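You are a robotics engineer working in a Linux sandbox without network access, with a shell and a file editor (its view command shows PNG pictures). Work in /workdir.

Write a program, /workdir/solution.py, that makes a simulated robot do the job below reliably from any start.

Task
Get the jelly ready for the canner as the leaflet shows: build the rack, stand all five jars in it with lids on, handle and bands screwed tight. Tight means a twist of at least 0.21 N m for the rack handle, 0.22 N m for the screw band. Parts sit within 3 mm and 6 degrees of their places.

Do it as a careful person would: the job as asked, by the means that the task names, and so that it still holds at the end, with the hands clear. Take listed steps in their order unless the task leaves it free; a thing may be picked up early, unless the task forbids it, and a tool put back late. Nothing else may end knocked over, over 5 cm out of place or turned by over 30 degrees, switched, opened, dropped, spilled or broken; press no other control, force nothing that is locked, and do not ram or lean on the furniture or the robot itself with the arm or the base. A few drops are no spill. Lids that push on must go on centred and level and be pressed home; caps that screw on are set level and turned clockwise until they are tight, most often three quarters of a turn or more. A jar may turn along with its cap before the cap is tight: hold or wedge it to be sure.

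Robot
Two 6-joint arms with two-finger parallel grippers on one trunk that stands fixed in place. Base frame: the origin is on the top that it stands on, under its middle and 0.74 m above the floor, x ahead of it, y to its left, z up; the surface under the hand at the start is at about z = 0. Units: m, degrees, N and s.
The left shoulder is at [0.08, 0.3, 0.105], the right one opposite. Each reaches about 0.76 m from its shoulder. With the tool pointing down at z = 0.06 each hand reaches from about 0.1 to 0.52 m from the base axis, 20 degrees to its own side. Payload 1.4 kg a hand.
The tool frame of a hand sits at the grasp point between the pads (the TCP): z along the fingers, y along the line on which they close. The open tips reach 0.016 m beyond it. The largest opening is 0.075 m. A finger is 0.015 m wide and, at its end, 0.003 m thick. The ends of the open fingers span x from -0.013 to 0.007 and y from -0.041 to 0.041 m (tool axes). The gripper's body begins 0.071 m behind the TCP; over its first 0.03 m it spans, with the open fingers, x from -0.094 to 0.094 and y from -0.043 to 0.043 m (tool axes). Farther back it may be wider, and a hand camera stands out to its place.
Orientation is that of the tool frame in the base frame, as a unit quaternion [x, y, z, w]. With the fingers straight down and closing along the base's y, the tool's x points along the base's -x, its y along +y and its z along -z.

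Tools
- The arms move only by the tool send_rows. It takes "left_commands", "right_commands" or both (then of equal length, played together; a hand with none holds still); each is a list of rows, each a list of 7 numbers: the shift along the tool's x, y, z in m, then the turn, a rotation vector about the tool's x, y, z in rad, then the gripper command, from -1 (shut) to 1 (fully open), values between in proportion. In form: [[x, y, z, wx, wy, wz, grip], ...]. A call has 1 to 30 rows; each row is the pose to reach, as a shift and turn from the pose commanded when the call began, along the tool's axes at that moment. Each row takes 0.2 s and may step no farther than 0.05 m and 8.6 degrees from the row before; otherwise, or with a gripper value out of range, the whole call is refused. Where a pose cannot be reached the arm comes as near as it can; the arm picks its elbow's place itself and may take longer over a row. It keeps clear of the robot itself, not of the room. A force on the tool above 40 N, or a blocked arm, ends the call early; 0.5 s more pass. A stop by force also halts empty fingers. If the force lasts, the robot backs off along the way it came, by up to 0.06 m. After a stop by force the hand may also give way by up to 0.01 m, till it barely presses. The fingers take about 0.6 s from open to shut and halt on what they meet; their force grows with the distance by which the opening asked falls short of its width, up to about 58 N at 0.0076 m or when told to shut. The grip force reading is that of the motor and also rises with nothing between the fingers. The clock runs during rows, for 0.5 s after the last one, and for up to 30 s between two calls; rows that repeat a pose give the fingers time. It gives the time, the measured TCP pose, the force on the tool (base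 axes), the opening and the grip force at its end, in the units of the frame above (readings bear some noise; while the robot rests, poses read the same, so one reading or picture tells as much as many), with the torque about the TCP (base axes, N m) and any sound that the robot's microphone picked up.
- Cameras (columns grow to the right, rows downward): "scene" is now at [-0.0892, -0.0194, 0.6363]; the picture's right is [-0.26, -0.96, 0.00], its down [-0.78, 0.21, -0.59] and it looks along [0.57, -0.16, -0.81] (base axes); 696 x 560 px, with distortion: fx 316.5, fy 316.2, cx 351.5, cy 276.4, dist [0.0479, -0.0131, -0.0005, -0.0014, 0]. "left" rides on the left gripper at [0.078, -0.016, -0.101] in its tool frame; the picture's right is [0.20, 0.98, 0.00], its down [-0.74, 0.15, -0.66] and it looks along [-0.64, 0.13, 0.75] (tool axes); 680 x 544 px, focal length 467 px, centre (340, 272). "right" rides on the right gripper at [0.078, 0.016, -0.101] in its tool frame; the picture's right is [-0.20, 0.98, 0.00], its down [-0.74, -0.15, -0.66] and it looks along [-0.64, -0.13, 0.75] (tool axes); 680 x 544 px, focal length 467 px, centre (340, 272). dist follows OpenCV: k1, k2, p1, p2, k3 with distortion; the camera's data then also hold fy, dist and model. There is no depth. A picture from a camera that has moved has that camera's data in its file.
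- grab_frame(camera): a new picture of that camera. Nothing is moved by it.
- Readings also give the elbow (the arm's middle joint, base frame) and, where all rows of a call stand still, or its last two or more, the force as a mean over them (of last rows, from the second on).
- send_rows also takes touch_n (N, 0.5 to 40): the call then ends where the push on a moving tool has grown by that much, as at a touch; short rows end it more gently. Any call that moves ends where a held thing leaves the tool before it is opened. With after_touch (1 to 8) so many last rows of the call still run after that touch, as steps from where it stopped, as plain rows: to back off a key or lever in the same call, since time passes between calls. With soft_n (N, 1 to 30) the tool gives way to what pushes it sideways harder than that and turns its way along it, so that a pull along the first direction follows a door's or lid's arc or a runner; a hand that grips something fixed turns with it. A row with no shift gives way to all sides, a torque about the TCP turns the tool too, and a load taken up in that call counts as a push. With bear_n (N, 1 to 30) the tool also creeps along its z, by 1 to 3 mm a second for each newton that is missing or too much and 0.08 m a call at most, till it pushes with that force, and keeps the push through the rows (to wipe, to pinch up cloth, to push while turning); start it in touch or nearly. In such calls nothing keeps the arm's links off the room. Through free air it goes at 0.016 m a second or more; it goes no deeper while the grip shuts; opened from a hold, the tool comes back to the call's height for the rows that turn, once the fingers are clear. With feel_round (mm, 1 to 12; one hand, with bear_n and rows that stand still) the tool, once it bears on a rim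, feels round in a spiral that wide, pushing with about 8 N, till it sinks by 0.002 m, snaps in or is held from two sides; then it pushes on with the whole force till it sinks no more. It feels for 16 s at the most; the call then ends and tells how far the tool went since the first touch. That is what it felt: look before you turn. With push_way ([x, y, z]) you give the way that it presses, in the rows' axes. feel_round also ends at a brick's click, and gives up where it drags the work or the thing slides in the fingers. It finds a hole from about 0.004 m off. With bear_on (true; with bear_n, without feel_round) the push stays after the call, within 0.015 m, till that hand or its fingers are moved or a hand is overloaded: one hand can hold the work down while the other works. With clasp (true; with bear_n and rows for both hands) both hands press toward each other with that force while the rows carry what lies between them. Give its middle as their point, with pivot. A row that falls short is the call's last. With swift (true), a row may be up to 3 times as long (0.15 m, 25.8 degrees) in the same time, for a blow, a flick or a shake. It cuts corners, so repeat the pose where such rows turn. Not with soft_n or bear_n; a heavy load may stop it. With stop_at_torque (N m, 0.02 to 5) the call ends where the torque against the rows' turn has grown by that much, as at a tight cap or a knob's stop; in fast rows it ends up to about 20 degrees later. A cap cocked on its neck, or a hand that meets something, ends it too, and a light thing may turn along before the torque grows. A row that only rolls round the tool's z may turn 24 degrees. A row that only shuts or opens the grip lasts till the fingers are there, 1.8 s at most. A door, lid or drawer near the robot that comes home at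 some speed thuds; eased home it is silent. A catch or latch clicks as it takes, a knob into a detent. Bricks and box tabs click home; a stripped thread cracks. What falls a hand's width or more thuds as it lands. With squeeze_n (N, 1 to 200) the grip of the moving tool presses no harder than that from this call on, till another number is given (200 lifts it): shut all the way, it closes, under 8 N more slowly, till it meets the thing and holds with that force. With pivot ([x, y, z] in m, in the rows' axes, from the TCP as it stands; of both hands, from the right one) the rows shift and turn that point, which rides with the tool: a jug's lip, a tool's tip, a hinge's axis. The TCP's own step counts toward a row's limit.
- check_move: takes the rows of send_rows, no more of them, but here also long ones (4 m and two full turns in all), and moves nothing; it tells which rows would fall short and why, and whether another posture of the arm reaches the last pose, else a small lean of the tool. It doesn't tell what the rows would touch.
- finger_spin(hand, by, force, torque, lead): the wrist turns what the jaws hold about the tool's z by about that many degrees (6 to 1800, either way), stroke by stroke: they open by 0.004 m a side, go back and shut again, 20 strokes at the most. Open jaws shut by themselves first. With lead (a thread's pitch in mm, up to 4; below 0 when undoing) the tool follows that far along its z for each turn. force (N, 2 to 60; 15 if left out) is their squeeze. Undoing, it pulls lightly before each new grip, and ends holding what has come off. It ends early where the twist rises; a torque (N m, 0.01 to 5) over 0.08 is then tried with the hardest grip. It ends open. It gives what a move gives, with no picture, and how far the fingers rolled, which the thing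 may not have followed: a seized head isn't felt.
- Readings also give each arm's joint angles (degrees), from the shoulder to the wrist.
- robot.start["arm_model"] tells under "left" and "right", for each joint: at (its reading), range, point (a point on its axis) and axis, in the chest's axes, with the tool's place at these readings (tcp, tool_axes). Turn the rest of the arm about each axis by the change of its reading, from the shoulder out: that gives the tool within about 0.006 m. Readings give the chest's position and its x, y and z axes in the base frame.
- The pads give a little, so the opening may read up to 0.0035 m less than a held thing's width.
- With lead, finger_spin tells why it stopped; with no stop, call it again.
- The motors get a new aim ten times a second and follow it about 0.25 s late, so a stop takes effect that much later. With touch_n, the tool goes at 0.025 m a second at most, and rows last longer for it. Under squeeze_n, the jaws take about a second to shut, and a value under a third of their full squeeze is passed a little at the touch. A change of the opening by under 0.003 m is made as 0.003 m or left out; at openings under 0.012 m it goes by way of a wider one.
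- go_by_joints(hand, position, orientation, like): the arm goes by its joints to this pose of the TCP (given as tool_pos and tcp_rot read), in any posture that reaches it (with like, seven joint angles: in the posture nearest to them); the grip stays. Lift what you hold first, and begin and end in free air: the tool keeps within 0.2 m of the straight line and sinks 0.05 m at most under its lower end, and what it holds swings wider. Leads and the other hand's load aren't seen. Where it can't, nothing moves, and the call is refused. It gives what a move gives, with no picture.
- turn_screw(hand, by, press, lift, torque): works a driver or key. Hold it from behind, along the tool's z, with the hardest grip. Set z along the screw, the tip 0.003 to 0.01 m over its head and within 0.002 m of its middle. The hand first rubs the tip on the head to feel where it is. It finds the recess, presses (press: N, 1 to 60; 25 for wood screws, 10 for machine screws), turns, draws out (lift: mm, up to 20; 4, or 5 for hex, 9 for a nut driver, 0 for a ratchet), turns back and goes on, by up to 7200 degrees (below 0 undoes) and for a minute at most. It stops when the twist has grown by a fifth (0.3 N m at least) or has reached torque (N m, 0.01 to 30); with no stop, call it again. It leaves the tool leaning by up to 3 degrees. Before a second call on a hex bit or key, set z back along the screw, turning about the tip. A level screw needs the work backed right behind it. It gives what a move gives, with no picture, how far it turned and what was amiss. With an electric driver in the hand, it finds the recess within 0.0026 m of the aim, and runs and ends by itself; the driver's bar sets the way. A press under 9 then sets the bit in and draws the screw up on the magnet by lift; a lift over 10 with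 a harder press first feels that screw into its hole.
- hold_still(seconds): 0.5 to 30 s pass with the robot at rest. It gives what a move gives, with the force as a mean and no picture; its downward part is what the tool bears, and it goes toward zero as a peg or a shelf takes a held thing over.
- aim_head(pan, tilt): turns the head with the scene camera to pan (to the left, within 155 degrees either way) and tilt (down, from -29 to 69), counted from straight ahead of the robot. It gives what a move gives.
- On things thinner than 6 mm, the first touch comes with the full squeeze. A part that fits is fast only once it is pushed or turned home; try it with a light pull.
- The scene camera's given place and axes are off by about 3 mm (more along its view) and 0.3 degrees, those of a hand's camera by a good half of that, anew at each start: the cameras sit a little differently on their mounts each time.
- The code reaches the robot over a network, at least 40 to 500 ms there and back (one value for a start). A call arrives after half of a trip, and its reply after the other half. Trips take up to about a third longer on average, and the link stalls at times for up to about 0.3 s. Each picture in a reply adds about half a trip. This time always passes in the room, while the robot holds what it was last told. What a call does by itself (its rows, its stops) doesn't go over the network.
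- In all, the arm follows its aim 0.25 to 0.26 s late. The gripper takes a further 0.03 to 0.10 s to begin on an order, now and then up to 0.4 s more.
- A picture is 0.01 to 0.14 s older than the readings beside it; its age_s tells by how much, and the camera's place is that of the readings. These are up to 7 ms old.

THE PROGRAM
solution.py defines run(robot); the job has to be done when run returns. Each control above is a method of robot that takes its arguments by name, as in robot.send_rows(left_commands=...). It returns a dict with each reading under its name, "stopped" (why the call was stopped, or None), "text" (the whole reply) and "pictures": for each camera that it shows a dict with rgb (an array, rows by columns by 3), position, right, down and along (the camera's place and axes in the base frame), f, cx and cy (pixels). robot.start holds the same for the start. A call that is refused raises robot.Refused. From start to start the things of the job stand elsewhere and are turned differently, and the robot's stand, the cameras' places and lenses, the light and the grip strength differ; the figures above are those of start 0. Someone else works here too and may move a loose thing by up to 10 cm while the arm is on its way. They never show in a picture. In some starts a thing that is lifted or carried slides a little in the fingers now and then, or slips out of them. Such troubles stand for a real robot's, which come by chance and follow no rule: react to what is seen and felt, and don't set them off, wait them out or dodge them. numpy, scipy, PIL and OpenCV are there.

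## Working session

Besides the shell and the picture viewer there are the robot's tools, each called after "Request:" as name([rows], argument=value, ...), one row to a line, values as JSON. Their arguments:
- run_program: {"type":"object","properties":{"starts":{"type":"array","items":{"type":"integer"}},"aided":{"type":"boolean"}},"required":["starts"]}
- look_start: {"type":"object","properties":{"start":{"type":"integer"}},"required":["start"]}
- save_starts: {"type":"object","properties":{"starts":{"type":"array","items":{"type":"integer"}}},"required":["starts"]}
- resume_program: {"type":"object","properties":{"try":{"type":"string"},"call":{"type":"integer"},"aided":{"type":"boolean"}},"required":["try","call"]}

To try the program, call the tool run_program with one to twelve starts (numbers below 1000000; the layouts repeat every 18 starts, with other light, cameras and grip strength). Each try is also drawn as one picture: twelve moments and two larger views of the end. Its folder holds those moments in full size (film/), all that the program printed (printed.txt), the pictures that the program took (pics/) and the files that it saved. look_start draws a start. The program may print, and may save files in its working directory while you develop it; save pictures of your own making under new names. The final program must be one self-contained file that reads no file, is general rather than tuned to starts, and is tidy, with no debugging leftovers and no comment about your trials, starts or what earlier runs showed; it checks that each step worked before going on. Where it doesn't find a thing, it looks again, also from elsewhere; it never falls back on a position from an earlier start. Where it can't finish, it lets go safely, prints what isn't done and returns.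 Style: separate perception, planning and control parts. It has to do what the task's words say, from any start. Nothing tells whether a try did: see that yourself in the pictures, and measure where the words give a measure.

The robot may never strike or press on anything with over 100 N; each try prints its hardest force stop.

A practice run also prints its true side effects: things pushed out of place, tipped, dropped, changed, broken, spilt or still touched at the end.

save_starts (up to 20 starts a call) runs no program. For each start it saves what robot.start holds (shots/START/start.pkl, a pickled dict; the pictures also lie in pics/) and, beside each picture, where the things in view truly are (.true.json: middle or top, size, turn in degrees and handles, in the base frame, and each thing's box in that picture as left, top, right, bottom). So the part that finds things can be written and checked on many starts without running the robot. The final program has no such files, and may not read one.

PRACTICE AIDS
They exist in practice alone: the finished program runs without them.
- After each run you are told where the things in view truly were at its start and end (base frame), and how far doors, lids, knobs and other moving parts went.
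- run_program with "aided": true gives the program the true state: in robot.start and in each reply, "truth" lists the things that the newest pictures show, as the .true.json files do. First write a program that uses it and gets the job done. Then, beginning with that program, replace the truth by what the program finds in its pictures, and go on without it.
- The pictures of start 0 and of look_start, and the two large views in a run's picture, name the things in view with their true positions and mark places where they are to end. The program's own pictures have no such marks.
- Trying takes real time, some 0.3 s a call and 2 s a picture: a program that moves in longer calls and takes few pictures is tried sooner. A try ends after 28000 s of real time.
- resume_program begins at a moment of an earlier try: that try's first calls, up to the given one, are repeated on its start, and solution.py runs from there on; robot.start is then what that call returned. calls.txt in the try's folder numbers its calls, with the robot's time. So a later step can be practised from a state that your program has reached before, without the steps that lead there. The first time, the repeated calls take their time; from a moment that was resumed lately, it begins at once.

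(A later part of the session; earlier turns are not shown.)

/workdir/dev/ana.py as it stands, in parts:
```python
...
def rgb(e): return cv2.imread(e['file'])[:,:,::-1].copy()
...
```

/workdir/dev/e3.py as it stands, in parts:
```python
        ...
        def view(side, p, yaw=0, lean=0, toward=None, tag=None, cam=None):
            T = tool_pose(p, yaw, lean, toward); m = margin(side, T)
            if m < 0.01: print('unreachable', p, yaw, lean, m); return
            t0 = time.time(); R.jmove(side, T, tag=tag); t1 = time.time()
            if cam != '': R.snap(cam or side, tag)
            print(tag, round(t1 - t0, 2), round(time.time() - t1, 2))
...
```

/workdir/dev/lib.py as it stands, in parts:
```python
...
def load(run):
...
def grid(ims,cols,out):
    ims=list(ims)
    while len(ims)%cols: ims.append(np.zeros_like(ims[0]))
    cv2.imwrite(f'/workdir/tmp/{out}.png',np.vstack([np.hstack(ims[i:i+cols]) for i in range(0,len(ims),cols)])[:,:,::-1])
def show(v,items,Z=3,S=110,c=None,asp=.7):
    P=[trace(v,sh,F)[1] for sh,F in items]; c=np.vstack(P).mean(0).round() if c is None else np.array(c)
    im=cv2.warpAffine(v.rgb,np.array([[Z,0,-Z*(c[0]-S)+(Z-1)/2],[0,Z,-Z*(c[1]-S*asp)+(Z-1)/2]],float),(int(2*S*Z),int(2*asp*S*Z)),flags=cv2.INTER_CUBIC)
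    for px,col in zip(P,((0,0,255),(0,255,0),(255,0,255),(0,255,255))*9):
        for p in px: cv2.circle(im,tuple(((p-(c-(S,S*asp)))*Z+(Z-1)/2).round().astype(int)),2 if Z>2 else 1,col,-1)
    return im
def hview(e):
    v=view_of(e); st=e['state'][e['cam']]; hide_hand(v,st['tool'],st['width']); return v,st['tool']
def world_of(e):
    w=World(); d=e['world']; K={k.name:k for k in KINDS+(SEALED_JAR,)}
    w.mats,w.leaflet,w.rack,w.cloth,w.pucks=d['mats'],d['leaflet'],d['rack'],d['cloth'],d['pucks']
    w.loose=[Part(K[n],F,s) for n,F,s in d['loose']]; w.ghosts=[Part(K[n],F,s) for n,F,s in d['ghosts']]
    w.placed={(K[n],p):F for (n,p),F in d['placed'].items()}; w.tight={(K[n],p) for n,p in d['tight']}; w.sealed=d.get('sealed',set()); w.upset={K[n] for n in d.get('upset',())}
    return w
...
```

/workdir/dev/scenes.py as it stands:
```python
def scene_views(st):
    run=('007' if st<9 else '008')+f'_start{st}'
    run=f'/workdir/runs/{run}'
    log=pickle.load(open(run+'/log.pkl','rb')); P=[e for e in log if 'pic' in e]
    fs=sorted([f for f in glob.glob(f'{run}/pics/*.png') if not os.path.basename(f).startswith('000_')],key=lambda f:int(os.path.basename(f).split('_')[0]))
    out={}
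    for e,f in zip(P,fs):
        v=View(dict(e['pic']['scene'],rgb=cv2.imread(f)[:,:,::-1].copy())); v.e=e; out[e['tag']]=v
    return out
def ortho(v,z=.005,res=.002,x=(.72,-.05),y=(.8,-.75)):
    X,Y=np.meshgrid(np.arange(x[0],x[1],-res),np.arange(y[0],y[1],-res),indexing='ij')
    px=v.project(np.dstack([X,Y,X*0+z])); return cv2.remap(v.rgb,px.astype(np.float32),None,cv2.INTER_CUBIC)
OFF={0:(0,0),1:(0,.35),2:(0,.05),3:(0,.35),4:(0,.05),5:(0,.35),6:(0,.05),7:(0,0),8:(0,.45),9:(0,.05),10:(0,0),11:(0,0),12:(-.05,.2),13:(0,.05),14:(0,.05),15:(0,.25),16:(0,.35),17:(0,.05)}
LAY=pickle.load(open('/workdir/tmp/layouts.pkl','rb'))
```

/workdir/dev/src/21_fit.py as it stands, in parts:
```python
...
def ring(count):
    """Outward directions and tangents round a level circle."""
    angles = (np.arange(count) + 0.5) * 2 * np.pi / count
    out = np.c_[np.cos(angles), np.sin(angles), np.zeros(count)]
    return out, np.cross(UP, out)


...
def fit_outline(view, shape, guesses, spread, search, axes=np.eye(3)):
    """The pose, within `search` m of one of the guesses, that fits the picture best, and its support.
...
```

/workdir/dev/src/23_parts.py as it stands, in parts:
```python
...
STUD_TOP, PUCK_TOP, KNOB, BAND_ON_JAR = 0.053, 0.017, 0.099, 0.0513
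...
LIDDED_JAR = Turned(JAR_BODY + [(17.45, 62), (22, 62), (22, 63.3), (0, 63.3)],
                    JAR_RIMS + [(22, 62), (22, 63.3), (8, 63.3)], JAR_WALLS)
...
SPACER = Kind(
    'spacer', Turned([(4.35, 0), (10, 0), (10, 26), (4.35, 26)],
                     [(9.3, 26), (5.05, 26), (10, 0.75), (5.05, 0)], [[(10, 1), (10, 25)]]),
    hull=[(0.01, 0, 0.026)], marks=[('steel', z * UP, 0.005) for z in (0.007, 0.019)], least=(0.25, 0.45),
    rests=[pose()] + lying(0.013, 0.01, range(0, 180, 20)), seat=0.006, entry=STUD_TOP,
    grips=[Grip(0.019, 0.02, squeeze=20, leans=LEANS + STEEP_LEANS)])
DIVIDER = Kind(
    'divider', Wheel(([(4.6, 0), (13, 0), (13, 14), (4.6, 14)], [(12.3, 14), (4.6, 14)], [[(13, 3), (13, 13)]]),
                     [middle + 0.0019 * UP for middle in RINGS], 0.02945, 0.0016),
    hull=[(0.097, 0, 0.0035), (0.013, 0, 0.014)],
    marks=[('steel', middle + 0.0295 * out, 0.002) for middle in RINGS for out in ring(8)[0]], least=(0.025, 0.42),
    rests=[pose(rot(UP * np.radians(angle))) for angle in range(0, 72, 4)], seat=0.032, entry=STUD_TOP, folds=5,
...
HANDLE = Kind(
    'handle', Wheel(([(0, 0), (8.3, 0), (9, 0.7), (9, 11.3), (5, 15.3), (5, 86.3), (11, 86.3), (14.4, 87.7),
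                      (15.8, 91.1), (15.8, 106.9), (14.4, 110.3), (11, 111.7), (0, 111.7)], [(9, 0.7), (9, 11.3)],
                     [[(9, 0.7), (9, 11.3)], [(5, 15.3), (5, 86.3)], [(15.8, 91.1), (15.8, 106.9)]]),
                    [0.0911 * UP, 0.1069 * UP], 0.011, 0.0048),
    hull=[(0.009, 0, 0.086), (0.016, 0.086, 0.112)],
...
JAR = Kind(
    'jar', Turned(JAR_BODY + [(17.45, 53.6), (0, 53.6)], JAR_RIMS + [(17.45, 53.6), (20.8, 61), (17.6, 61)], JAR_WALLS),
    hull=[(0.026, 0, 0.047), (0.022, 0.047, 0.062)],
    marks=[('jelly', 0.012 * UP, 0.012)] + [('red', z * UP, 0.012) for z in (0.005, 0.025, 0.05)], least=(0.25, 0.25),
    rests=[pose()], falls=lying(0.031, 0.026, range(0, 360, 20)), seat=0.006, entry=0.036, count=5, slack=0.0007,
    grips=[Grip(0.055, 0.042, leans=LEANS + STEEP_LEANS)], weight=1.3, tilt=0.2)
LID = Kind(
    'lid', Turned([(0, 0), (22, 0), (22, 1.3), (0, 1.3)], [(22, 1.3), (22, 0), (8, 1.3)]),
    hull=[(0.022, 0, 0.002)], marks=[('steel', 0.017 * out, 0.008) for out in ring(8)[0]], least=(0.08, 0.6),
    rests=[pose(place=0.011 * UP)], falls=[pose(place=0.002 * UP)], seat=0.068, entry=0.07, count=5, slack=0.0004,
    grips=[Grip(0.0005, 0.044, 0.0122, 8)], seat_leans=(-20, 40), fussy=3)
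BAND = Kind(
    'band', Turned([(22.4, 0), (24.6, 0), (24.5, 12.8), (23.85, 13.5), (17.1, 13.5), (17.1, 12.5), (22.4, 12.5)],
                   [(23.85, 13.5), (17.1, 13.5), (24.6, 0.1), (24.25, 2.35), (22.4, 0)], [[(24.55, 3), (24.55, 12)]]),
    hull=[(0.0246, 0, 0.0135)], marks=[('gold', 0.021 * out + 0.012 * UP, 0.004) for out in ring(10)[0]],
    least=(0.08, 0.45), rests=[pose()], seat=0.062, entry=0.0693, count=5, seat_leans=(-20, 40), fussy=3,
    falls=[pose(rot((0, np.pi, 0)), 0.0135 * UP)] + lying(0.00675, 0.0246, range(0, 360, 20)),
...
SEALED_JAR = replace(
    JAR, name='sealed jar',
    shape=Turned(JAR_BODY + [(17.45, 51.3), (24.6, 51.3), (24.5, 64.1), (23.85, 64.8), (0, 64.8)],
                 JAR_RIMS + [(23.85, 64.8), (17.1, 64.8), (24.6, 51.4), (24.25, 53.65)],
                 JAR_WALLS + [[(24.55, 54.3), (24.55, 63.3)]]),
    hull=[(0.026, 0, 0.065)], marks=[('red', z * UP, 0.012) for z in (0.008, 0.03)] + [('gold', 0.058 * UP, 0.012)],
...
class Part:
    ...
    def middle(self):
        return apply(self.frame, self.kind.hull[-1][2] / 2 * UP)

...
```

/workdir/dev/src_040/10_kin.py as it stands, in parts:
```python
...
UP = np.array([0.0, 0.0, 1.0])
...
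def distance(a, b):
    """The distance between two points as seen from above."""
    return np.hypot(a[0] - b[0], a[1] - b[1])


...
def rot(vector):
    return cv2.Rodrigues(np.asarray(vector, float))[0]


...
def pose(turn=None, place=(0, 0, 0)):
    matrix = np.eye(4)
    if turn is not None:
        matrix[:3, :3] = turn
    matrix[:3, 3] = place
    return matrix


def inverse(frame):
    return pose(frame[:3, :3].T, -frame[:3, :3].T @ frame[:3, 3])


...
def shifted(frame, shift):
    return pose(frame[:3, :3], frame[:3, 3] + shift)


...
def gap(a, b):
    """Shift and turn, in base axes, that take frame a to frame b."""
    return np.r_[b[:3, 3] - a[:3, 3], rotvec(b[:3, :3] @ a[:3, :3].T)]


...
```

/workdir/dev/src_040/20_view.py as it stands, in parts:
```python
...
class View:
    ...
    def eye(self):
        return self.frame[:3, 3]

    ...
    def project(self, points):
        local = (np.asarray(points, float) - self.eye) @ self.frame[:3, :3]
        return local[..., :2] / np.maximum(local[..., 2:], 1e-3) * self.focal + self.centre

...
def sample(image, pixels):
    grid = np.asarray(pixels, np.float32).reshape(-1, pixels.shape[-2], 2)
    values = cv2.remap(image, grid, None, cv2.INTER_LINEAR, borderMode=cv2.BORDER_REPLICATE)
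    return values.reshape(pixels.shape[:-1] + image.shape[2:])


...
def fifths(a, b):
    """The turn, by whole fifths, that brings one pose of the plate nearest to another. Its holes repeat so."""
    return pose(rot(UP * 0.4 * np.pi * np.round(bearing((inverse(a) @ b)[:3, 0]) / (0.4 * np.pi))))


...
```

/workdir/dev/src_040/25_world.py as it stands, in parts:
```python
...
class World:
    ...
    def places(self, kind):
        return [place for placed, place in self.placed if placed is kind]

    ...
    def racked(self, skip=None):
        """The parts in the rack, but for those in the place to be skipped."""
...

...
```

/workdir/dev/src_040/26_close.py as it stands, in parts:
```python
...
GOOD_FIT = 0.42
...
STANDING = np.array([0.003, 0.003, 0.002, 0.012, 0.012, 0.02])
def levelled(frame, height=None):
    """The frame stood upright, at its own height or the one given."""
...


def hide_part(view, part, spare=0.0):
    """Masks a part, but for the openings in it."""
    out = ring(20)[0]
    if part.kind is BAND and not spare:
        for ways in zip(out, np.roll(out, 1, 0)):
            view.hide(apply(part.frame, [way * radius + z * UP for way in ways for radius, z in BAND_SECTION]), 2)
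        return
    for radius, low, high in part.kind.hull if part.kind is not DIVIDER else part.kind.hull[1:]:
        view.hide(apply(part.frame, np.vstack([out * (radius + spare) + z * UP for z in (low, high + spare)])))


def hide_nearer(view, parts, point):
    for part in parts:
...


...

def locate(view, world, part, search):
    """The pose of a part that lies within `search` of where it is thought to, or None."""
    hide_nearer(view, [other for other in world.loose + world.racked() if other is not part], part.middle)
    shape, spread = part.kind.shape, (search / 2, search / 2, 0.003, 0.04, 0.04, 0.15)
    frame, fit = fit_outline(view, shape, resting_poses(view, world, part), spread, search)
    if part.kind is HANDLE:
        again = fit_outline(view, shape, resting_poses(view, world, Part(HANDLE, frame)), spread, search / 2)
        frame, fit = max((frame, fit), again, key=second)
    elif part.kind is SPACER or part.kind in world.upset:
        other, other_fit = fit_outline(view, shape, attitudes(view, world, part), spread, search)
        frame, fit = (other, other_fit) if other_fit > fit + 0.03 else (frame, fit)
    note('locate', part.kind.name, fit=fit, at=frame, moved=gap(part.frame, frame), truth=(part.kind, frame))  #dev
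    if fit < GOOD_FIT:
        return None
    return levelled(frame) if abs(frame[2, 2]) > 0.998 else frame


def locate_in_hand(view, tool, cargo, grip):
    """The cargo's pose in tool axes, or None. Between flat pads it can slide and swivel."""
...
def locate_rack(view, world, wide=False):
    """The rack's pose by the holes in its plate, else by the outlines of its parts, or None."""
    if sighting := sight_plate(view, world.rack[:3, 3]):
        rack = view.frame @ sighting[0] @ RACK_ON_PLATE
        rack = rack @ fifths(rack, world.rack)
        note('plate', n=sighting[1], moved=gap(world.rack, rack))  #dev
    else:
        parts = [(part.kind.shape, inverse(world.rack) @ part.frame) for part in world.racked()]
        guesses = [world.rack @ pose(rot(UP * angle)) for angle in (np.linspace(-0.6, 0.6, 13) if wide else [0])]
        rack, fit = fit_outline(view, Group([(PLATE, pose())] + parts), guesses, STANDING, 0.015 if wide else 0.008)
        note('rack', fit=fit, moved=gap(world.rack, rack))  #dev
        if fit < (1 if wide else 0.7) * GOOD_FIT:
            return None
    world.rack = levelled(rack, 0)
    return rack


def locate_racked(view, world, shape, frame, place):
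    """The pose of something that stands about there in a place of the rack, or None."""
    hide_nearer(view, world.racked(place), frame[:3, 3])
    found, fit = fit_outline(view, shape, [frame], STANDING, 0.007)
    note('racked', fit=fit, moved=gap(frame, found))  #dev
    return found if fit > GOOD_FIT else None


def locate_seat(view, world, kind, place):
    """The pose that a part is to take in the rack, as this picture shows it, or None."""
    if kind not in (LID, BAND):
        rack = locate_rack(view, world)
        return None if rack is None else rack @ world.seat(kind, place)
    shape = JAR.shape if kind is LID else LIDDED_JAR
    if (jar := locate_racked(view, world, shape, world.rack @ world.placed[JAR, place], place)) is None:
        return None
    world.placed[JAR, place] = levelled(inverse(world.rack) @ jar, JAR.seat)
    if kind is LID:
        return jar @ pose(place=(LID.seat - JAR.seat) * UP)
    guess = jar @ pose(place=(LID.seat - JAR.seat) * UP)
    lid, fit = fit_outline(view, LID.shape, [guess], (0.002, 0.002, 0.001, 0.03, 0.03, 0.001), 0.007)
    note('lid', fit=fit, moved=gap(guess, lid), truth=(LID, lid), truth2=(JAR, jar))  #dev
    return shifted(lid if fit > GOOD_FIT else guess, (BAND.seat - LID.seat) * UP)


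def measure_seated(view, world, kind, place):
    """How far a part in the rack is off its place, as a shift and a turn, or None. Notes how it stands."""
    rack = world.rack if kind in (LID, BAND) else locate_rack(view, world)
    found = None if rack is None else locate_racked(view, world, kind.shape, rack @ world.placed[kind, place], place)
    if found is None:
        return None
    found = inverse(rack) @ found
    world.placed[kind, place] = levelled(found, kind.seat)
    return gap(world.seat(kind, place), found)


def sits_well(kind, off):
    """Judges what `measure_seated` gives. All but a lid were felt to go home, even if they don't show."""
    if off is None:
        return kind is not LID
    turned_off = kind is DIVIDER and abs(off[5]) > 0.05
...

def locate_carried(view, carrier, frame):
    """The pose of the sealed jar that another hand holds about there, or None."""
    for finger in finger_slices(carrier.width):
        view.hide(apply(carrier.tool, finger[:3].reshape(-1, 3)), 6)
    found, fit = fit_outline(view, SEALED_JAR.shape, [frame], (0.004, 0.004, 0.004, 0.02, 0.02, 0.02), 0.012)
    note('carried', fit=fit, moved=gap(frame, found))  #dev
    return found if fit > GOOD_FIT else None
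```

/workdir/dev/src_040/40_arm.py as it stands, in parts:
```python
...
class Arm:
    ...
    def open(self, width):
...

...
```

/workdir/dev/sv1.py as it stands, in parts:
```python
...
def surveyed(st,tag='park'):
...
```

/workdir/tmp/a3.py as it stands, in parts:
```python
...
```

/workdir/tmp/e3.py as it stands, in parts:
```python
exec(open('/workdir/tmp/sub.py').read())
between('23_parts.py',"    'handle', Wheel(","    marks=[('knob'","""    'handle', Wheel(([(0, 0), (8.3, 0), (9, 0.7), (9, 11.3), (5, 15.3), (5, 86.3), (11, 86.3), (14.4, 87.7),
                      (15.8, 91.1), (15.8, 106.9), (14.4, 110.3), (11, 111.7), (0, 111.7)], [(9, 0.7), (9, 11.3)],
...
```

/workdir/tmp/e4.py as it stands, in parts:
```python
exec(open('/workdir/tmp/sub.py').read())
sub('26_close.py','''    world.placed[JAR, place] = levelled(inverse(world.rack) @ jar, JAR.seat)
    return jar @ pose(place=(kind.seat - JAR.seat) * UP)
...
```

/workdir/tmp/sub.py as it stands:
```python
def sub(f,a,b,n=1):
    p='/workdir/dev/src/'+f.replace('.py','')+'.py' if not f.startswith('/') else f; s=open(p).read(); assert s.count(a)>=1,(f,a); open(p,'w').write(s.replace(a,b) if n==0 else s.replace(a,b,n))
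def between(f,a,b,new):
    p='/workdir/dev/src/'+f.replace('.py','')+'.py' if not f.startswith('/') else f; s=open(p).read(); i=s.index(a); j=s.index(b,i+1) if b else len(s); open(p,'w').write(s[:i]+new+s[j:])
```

```bash
cd /workdir; cat > tmp/a4.py <<'E'
__name__='x'; import sys; sys.modules['x']=sys.modules['__main__']; exec(open('/workdir/dev/sv1.py').read())
ims=[]
for st in (7,8,16):
    w,d,v=surveyed(st,'park')
    print(st,[(t['name'],t['centre']) for t in LAY[st] if 'spacer' in t['name'] or 'lid' in t['name']])
    print([(p.kind.name,p.middle.round(3)) for p in w.loose if p.kind in (LID,SPACER)])
    ims.append(show(v,[(p.kind.shape,p.frame) for p in w.loose if p.kind in (LID,SPACER)],Z=2,S=340,c=(348,250),asp=.33))
grid(ims,1,'o')
E
python3 tmp/a4.py; grep -E "HOP spacer|SETBACK" runs/040_start7/notes.txt | cut -c1-150 | head -4
```

```text
7 [('rack spacer', [0.5, -0.215, 0.013]), ('flat jar lid', [0.397, 0.027, 0.019]), ('flat jar lid', [0.322, 0.203, 0.019]), ('flat jar lid', [0.322, 0.115, 0.019]), ('flat jar lid', [0.322, 0.027, 0.019]), ('flat jar lid', [0.247, 0.203, 0.019])]
[('lid', array([0.33 , 0.204, 0.02 ])), ('lid', array([0.33 , 0.115, 0.02 ])), ('lid', array([0.254, 0.204, 0.02 ])), ('lid', array([0.33 , 0.026, 0.02 ])), ('lid', array([0.406, 0.026, 0.02 ])), ('spacer', array([ 0.526, -0.225,  0.011]))]
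8 [('rack spacer', [0.504, 0.241, 0.013]), ('flat jar lid', [0.397, 0.477, 0.019]), ('flat jar lid', [0.322, 0.653, 0.019]), ('flat jar lid', [0.322, 0.565, 0.019]), ('flat jar lid', [0.322, 0.477, 0.019]), ('flat jar lid', [0.247, 0.653, 0.019])]
[('lid', array([0.331, 0.567, 0.02 ])), ('lid', array([0.331, 0.655, 0.02 ])), ('lid', array([0.331, 0.479, 0.02 ])), ('lid', array([0.406, 0.48 , 0.02 ])), ('spacer', array([0.512, 0.241, 0.013]))]
16 [('rack spacer', [0.301, 0.026, 0.013]), ('flat jar lid', [0.397, 0.377, 0.019]), ('flat jar lid', [0.322, 0.553, 0.019]), ('flat jar lid', [0.322, 0.465, 0.019]), ('flat jar lid', [0.322, 0.377, 0.019]), ('flat jar lid', [0.247, 0.553, 0.019])]
[('lid', array([0.326, 0.468, 0.02 ])), ('lid', array([0.326, 0.558, 0.02 ])), ('lid', array([0.326, 0.379, 0.02 ])), ('lid', array([0.401, 0.379, 0.02 ])), ('spacer', array([0.312, 0.023, 0.01 ]))]
   75 #37 p15 HOP spacer right grip0 lean90 from (524,-238,11.0 t90) to None (160,-98,10.0 t90) cost 18.5 q[ 18  36  -5 -49   9 -63]
   92 #40 p16 SETBACK the spacer lies otherwise than it seemed to take:2037 < install:2375 < attempt:2522
  103 #44 p17 HOP spacer right grip0 lean10 from (504,-218,1.3 t0) to 0 (306,-181,6.0 t0) cost 1.1 q[ 12  43 -24 -25  -8 -58]
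  399 #237 p68 SETBACK the band or its place doesn't show aim_at:2126 < trials:2650 < patched:2679 < install:2380 < attempt:2522
```

View /workdir/tmp/o.png

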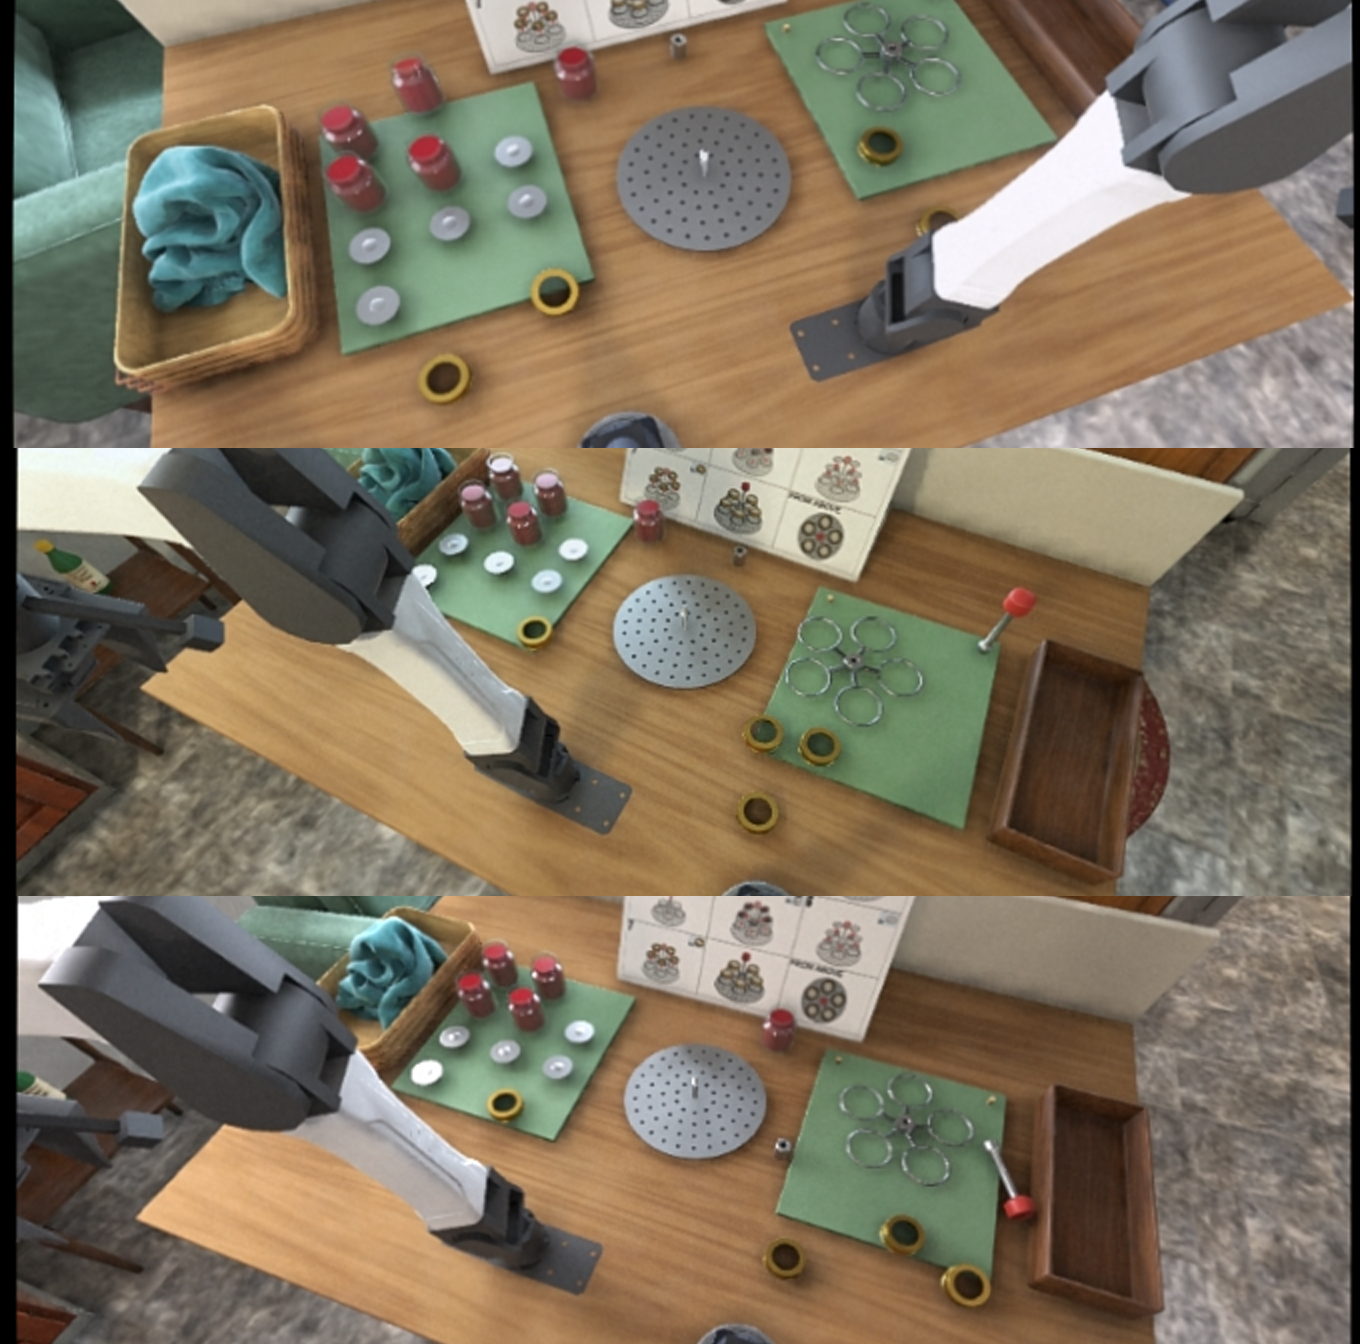

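```bash
cd /workdir; cat > tmp/e1.py <<'E'
exec(open('/workdir/tmp/sub.py').read())
sub('23_parts','''marks=[('steel', 0.017 * out, 0.008) for out in ring(8)[0]], least=(0.08, 0.6),''','''marks=[('steel', 0.014 * out, 0.009) for out in ring(8)[0]], least=(0.1, 0.6),''')

# --- close looks
sub('26_close','''    note('locate', part.kind.name, fit=fit, at=frame, moved=gap(part.frame, frame), truth=(part.kind, frame))  #dev
    if fit < GOOD_FIT:
        return None
''','''    least = GOOD_FIT * (0.8 if part.kind in (JAR, SEALED_JAR) and not part.upright else 1)
    if fit < least + 0.1:
        other, other_fit = fit_outline(view, shape, leaning(part), (0.01, 0.01, 0.006, 0.1, 0.1, 0.15), search)
        frame, fit = (other, other_fit) if other_fit > least + 0.1 else (frame, fit)
    note('locate', part.kind.name, fit=fit, at=frame, moved=gap(part.frame, frame), truth=(part.kind, frame))  #dev
    if fit < least:
        return None
''')
sub('26_close','''def locate(view, world, part, search):''','''def leaning(part):
    """A part tipped a little in every direction, as when it has come to rest on something."""
    return [pose(rot(0.22 * way), part.middle + 0.003 * UP) @ shifted(part.frame, -part.middle) for way in ring(6)[0]]


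def locate(view, world, part, search):''')
sub('26_close','''        guesses = [world.rack @ pose(rot(UP * angle)) for angle in (np.linspace(-0.6, 0.6, 13) if wide else [0])]
''','''        guesses = swung(world.rack) if wide else [world.rack]
''')
sub('26_close','''def hide_part(view, part, spare=0.0):''','''def swung(frame):
    """The frame, and the same turned by up to a tenth of a turn either way."""
    return [frame @ pose(rot(UP * angle)) for angle in sorted(np.linspace(-0.6, 0.6, 13), key=abs)]


def hide_part(view, part, spare=0.0):''')
between('26_close','def locate_racked(','def locate_carried(','''def locate_racked(view, world, shape, frame, place):
    """The pose of something that stands about there in a place of the rack, or None."""
    hide_nearer(view, world.racked(place), frame[:3, 3])
    found, fit = fit_outline(view, shape, swung(frame) if shape is DIVIDER.shape else [frame], STANDING, 0.007)
    if shape is LID.shape:
        found, fit = fit_outline(view, shape, [found, frame], (0.004, 0.004, 0.002, 0.08, 0.08, 0.001), 0.015)
    note('racked', fit=fit, moved=gap(frame, found))  #dev
    return found if fit > GOOD_FIT else None


def locate_seat(view, world, kind, place):
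    """The pose that a part is to take in the rack, as this picture shows it, or None."""
    if kind not in (LID, BAND):
        rack = locate_rack(view, world)
        return None if rack is None else rack @ world.seat(kind, place)
    shape = JAR.shape if kind is LID else LIDDED_JAR
    if (jar := locate_racked(view, world, shape, world.rack @ world.placed[JAR, place], place)) is None:
        return None
    world.placed[JAR, place] = levelled(inverse(world.rack) @ jar, JAR.seat)
    seat = jar @ pose(place=(LID.seat - JAR.seat) * UP)
    if kind is BAND:
        lid, fit = fit_outline(view, LID.shape, [seat], (0.002, 0.002, 0.001, 0.03, 0.03, 0.001), 0.007)
        note('lid', fit=fit, moved=gap(seat, lid), truth=(LID, lid), truth2=(JAR, jar))  #dev
        seat = shifted(lid if fit > GOOD_FIT else seat, (BAND.seat - LID.seat) * UP)
    return seat


def measure_seated(view, world, kind, place):
    """How far a part in the rack is off its place, as a shift and a turn, or None. Notes how it stands."""
    if kind not in (LID, BAND):
        locate_rack(view, world)
    if (found := locate_racked(view, world, kind.shape, world.rack @ world.placed[kind, place], place)) is None:
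        return None
    found = inverse(world.rack) @ found
    if kind is DIVIDER:
        found = found @ fifths(found, np.eye(4))
    world.placed[kind, place] = found if kind is LID else levelled(found, kind.seat)
    return gap(world.seat(kind, place), found)


def sits_well(kind, off):
    """Judges what `measure_seated` gives. What was felt to slide home sits well even if it doesn't show."""
    if off is None:
        return kind not in (HANDLE, LID, BAND)
    askew = np.hypot(off[3], off[4]) > 0.05 or kind is DIVIDER and abs(off[5]) > 0.06
    return np.hypot(off[0], off[1]) < 0.006 and off[2] < (0.0065 if kind in (HANDLE, BAND) else 0.005) and not askew


def shows_jelly(view, middle):
    """Whether a jar's mouth is open, by the colour round its middle."""
    red, green, _ = np.median(sample(view.rgb.astype(np.float32), view.project(middle + 0.008 * ring(12)[0])), 0)
    return red > 1.8 * green


def hangs_on(view, world, band, place):
    """Whether the jar of a place has come along with its band, which has been raised to this pose."""
    standing = world.rack @ world.placed[JAR, place]
    hanging = pose(standing[:3, :3], band[:3, 3] - (BAND_ON_JAR + 0.002) * UP)
    hide_nearer(view, world.racked(place), standing[:3, 3])
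    fits = [fit_outline(view, LIDDED_JAR, [frame], (0.0015, 0.0015, 0.001, 0.012, 0.012, 0.02), 0.004)[1]
            for frame in (standing, hanging)]
    note('hangs', fits=np.array(fits), truth=(JAR, standing))  #dev
    return fits[1] > fits[0]


''')
E
python3 tmp/e1.py; python3 tmp/a3.py | grep -A8 "^1 lid"; grep -n "def fifths" -A6 dev/src/*.py; cat > tmp/a2.py <<'E'
exec(open('/workdir/dev/lib.py').read())
import re
def note(*a,**k):
    if a[0]=='hangs': print(k['fits'].round(2),end=' ')
for s in (0,2,4,5,7,8,10,11,12):
    log,P=load(f'040_start{s}'); n=0
    for pn in range(1,len(P)):
        e=P[pn]
        if e['cam']=='scene': continue
        st=e['state'][e['cam']]
        if not st['cargo'] or st['cargo'][0]!='band': continue
        w=world_of(e); place=w.places(JAR)[0]; J=w.rack@w.placed[JAR,place]; B=st['tool']@st['cargo'][1]
        if distance(B[:3,3],J[:3,3])>.01 or B[2,3]<.075: continue
        tj=[t for t in e['truth'] if 'jelly' in t['name'] and distance(t['centre'],J[:3,3])<.02]
        if not tj: continue
        up=tj[0]['foot_top_z'][0]>.012
        if not up:
            n+=1
            if n>2: continue
        v,tool=hview(e); held=locate_in_hand(v,tool,Part(BAND,st['cargo'][1]),BAND.grips[0]); B=B if held is None else tool@held
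        hide_part(v,Part(BAND,B)); print(s,pn,'%.0f'%(B[2,3]*1e3),tj[0]['foot_top_z'][0],tj[0]['tilt'],end=' '); print(hangs_on(v,w,B,place))
        if up: break
E
python3 tmp/a2.py
```

```text
1 lid
    [320. 470.  20.] True 0.39 0.83
    [395. 380.  20.] True 0.38 0.82
    [321. 558.  20.] True 0.37 0.84
    [320. 381.  20.] True 0.36 0.80
    [246. 559.  20.] True 0.33 0.73
    [392.  34.  12.] True 0.25 0.71
    [ -43. -245.   12.] True 0.13 0.00
    [ -39. -143.   12.] True 0.12 0.00
dev/src/20_view.py:151:def fifths(a, b):
dev/src/20_view.py-152-    """The turn, by whole fifths, that brings one pose of the plate nearest to another. Its holes repeat so."""
dev/src/20_view.py-153-    return pose(rot(UP * 0.4 * np.pi * np.round(bearing((inverse(a) @ b)[:3, 0]) / (0.4 * np.pi))))
dev/src/20_view.py-154-
dev/src/20_view.py-155-
dev/src/20_view.py-156-def calibrate(sightings, guesses, middle):
dev/src/20_view.py-157-    """Fits both arms' models and the plate's pose to sightings of the plate, whose middle the head has seen.
0 59 97 0.006 0 [0.66 0.31] False
0 60 98 0.006 0 [0.6  0.27] False
0 92 92 0.034 3 [0.35 0.45] True
2 48 96 0.006 0 [0.65 0.3 ] False
2 50 94 0.033 6 [0.36 0.48] True
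4 56 96 0.006 0 [0.59 0.43] False
4 58 99 0.006 0 [0.55 0.36] False
4 60 95 0.035 7 [0.36 0.4 ] True
5 54 97 0.006 0 [0.62 0.24] False
5 56 92 0.034 2 [0.37 0.46] True
7 53 100 0.006 0 [0.59 0.27] False
7 54 97 0.006 0 [0.51 0.29] False
7 64 94 0.034 8 [0.31 0.4 ] True
8 58 99 0.006 0 [0.67 0.32] False
8 60 95 0.034 7 [0.34 0.47] True
10 58 97 0.006 0 [0.63 0.41] False
10 60 97 0.006 0 [0.63 0.4 ] False
10 62 95 0.035 3 [0.34 0.43] True
11 68 99 0.006 0 [0.53 0.29] False
11 70 96 0.006 0 [0.6  0.35] False
11 87 95 0.036 2 [0.32 0.43] True
12 70 98 0.006 0 [0.53 0.33] False
12 71 99 0.006 0 [0.6  0.33] False
12 95 91 0.028 15 [0.31 0.44] True
```

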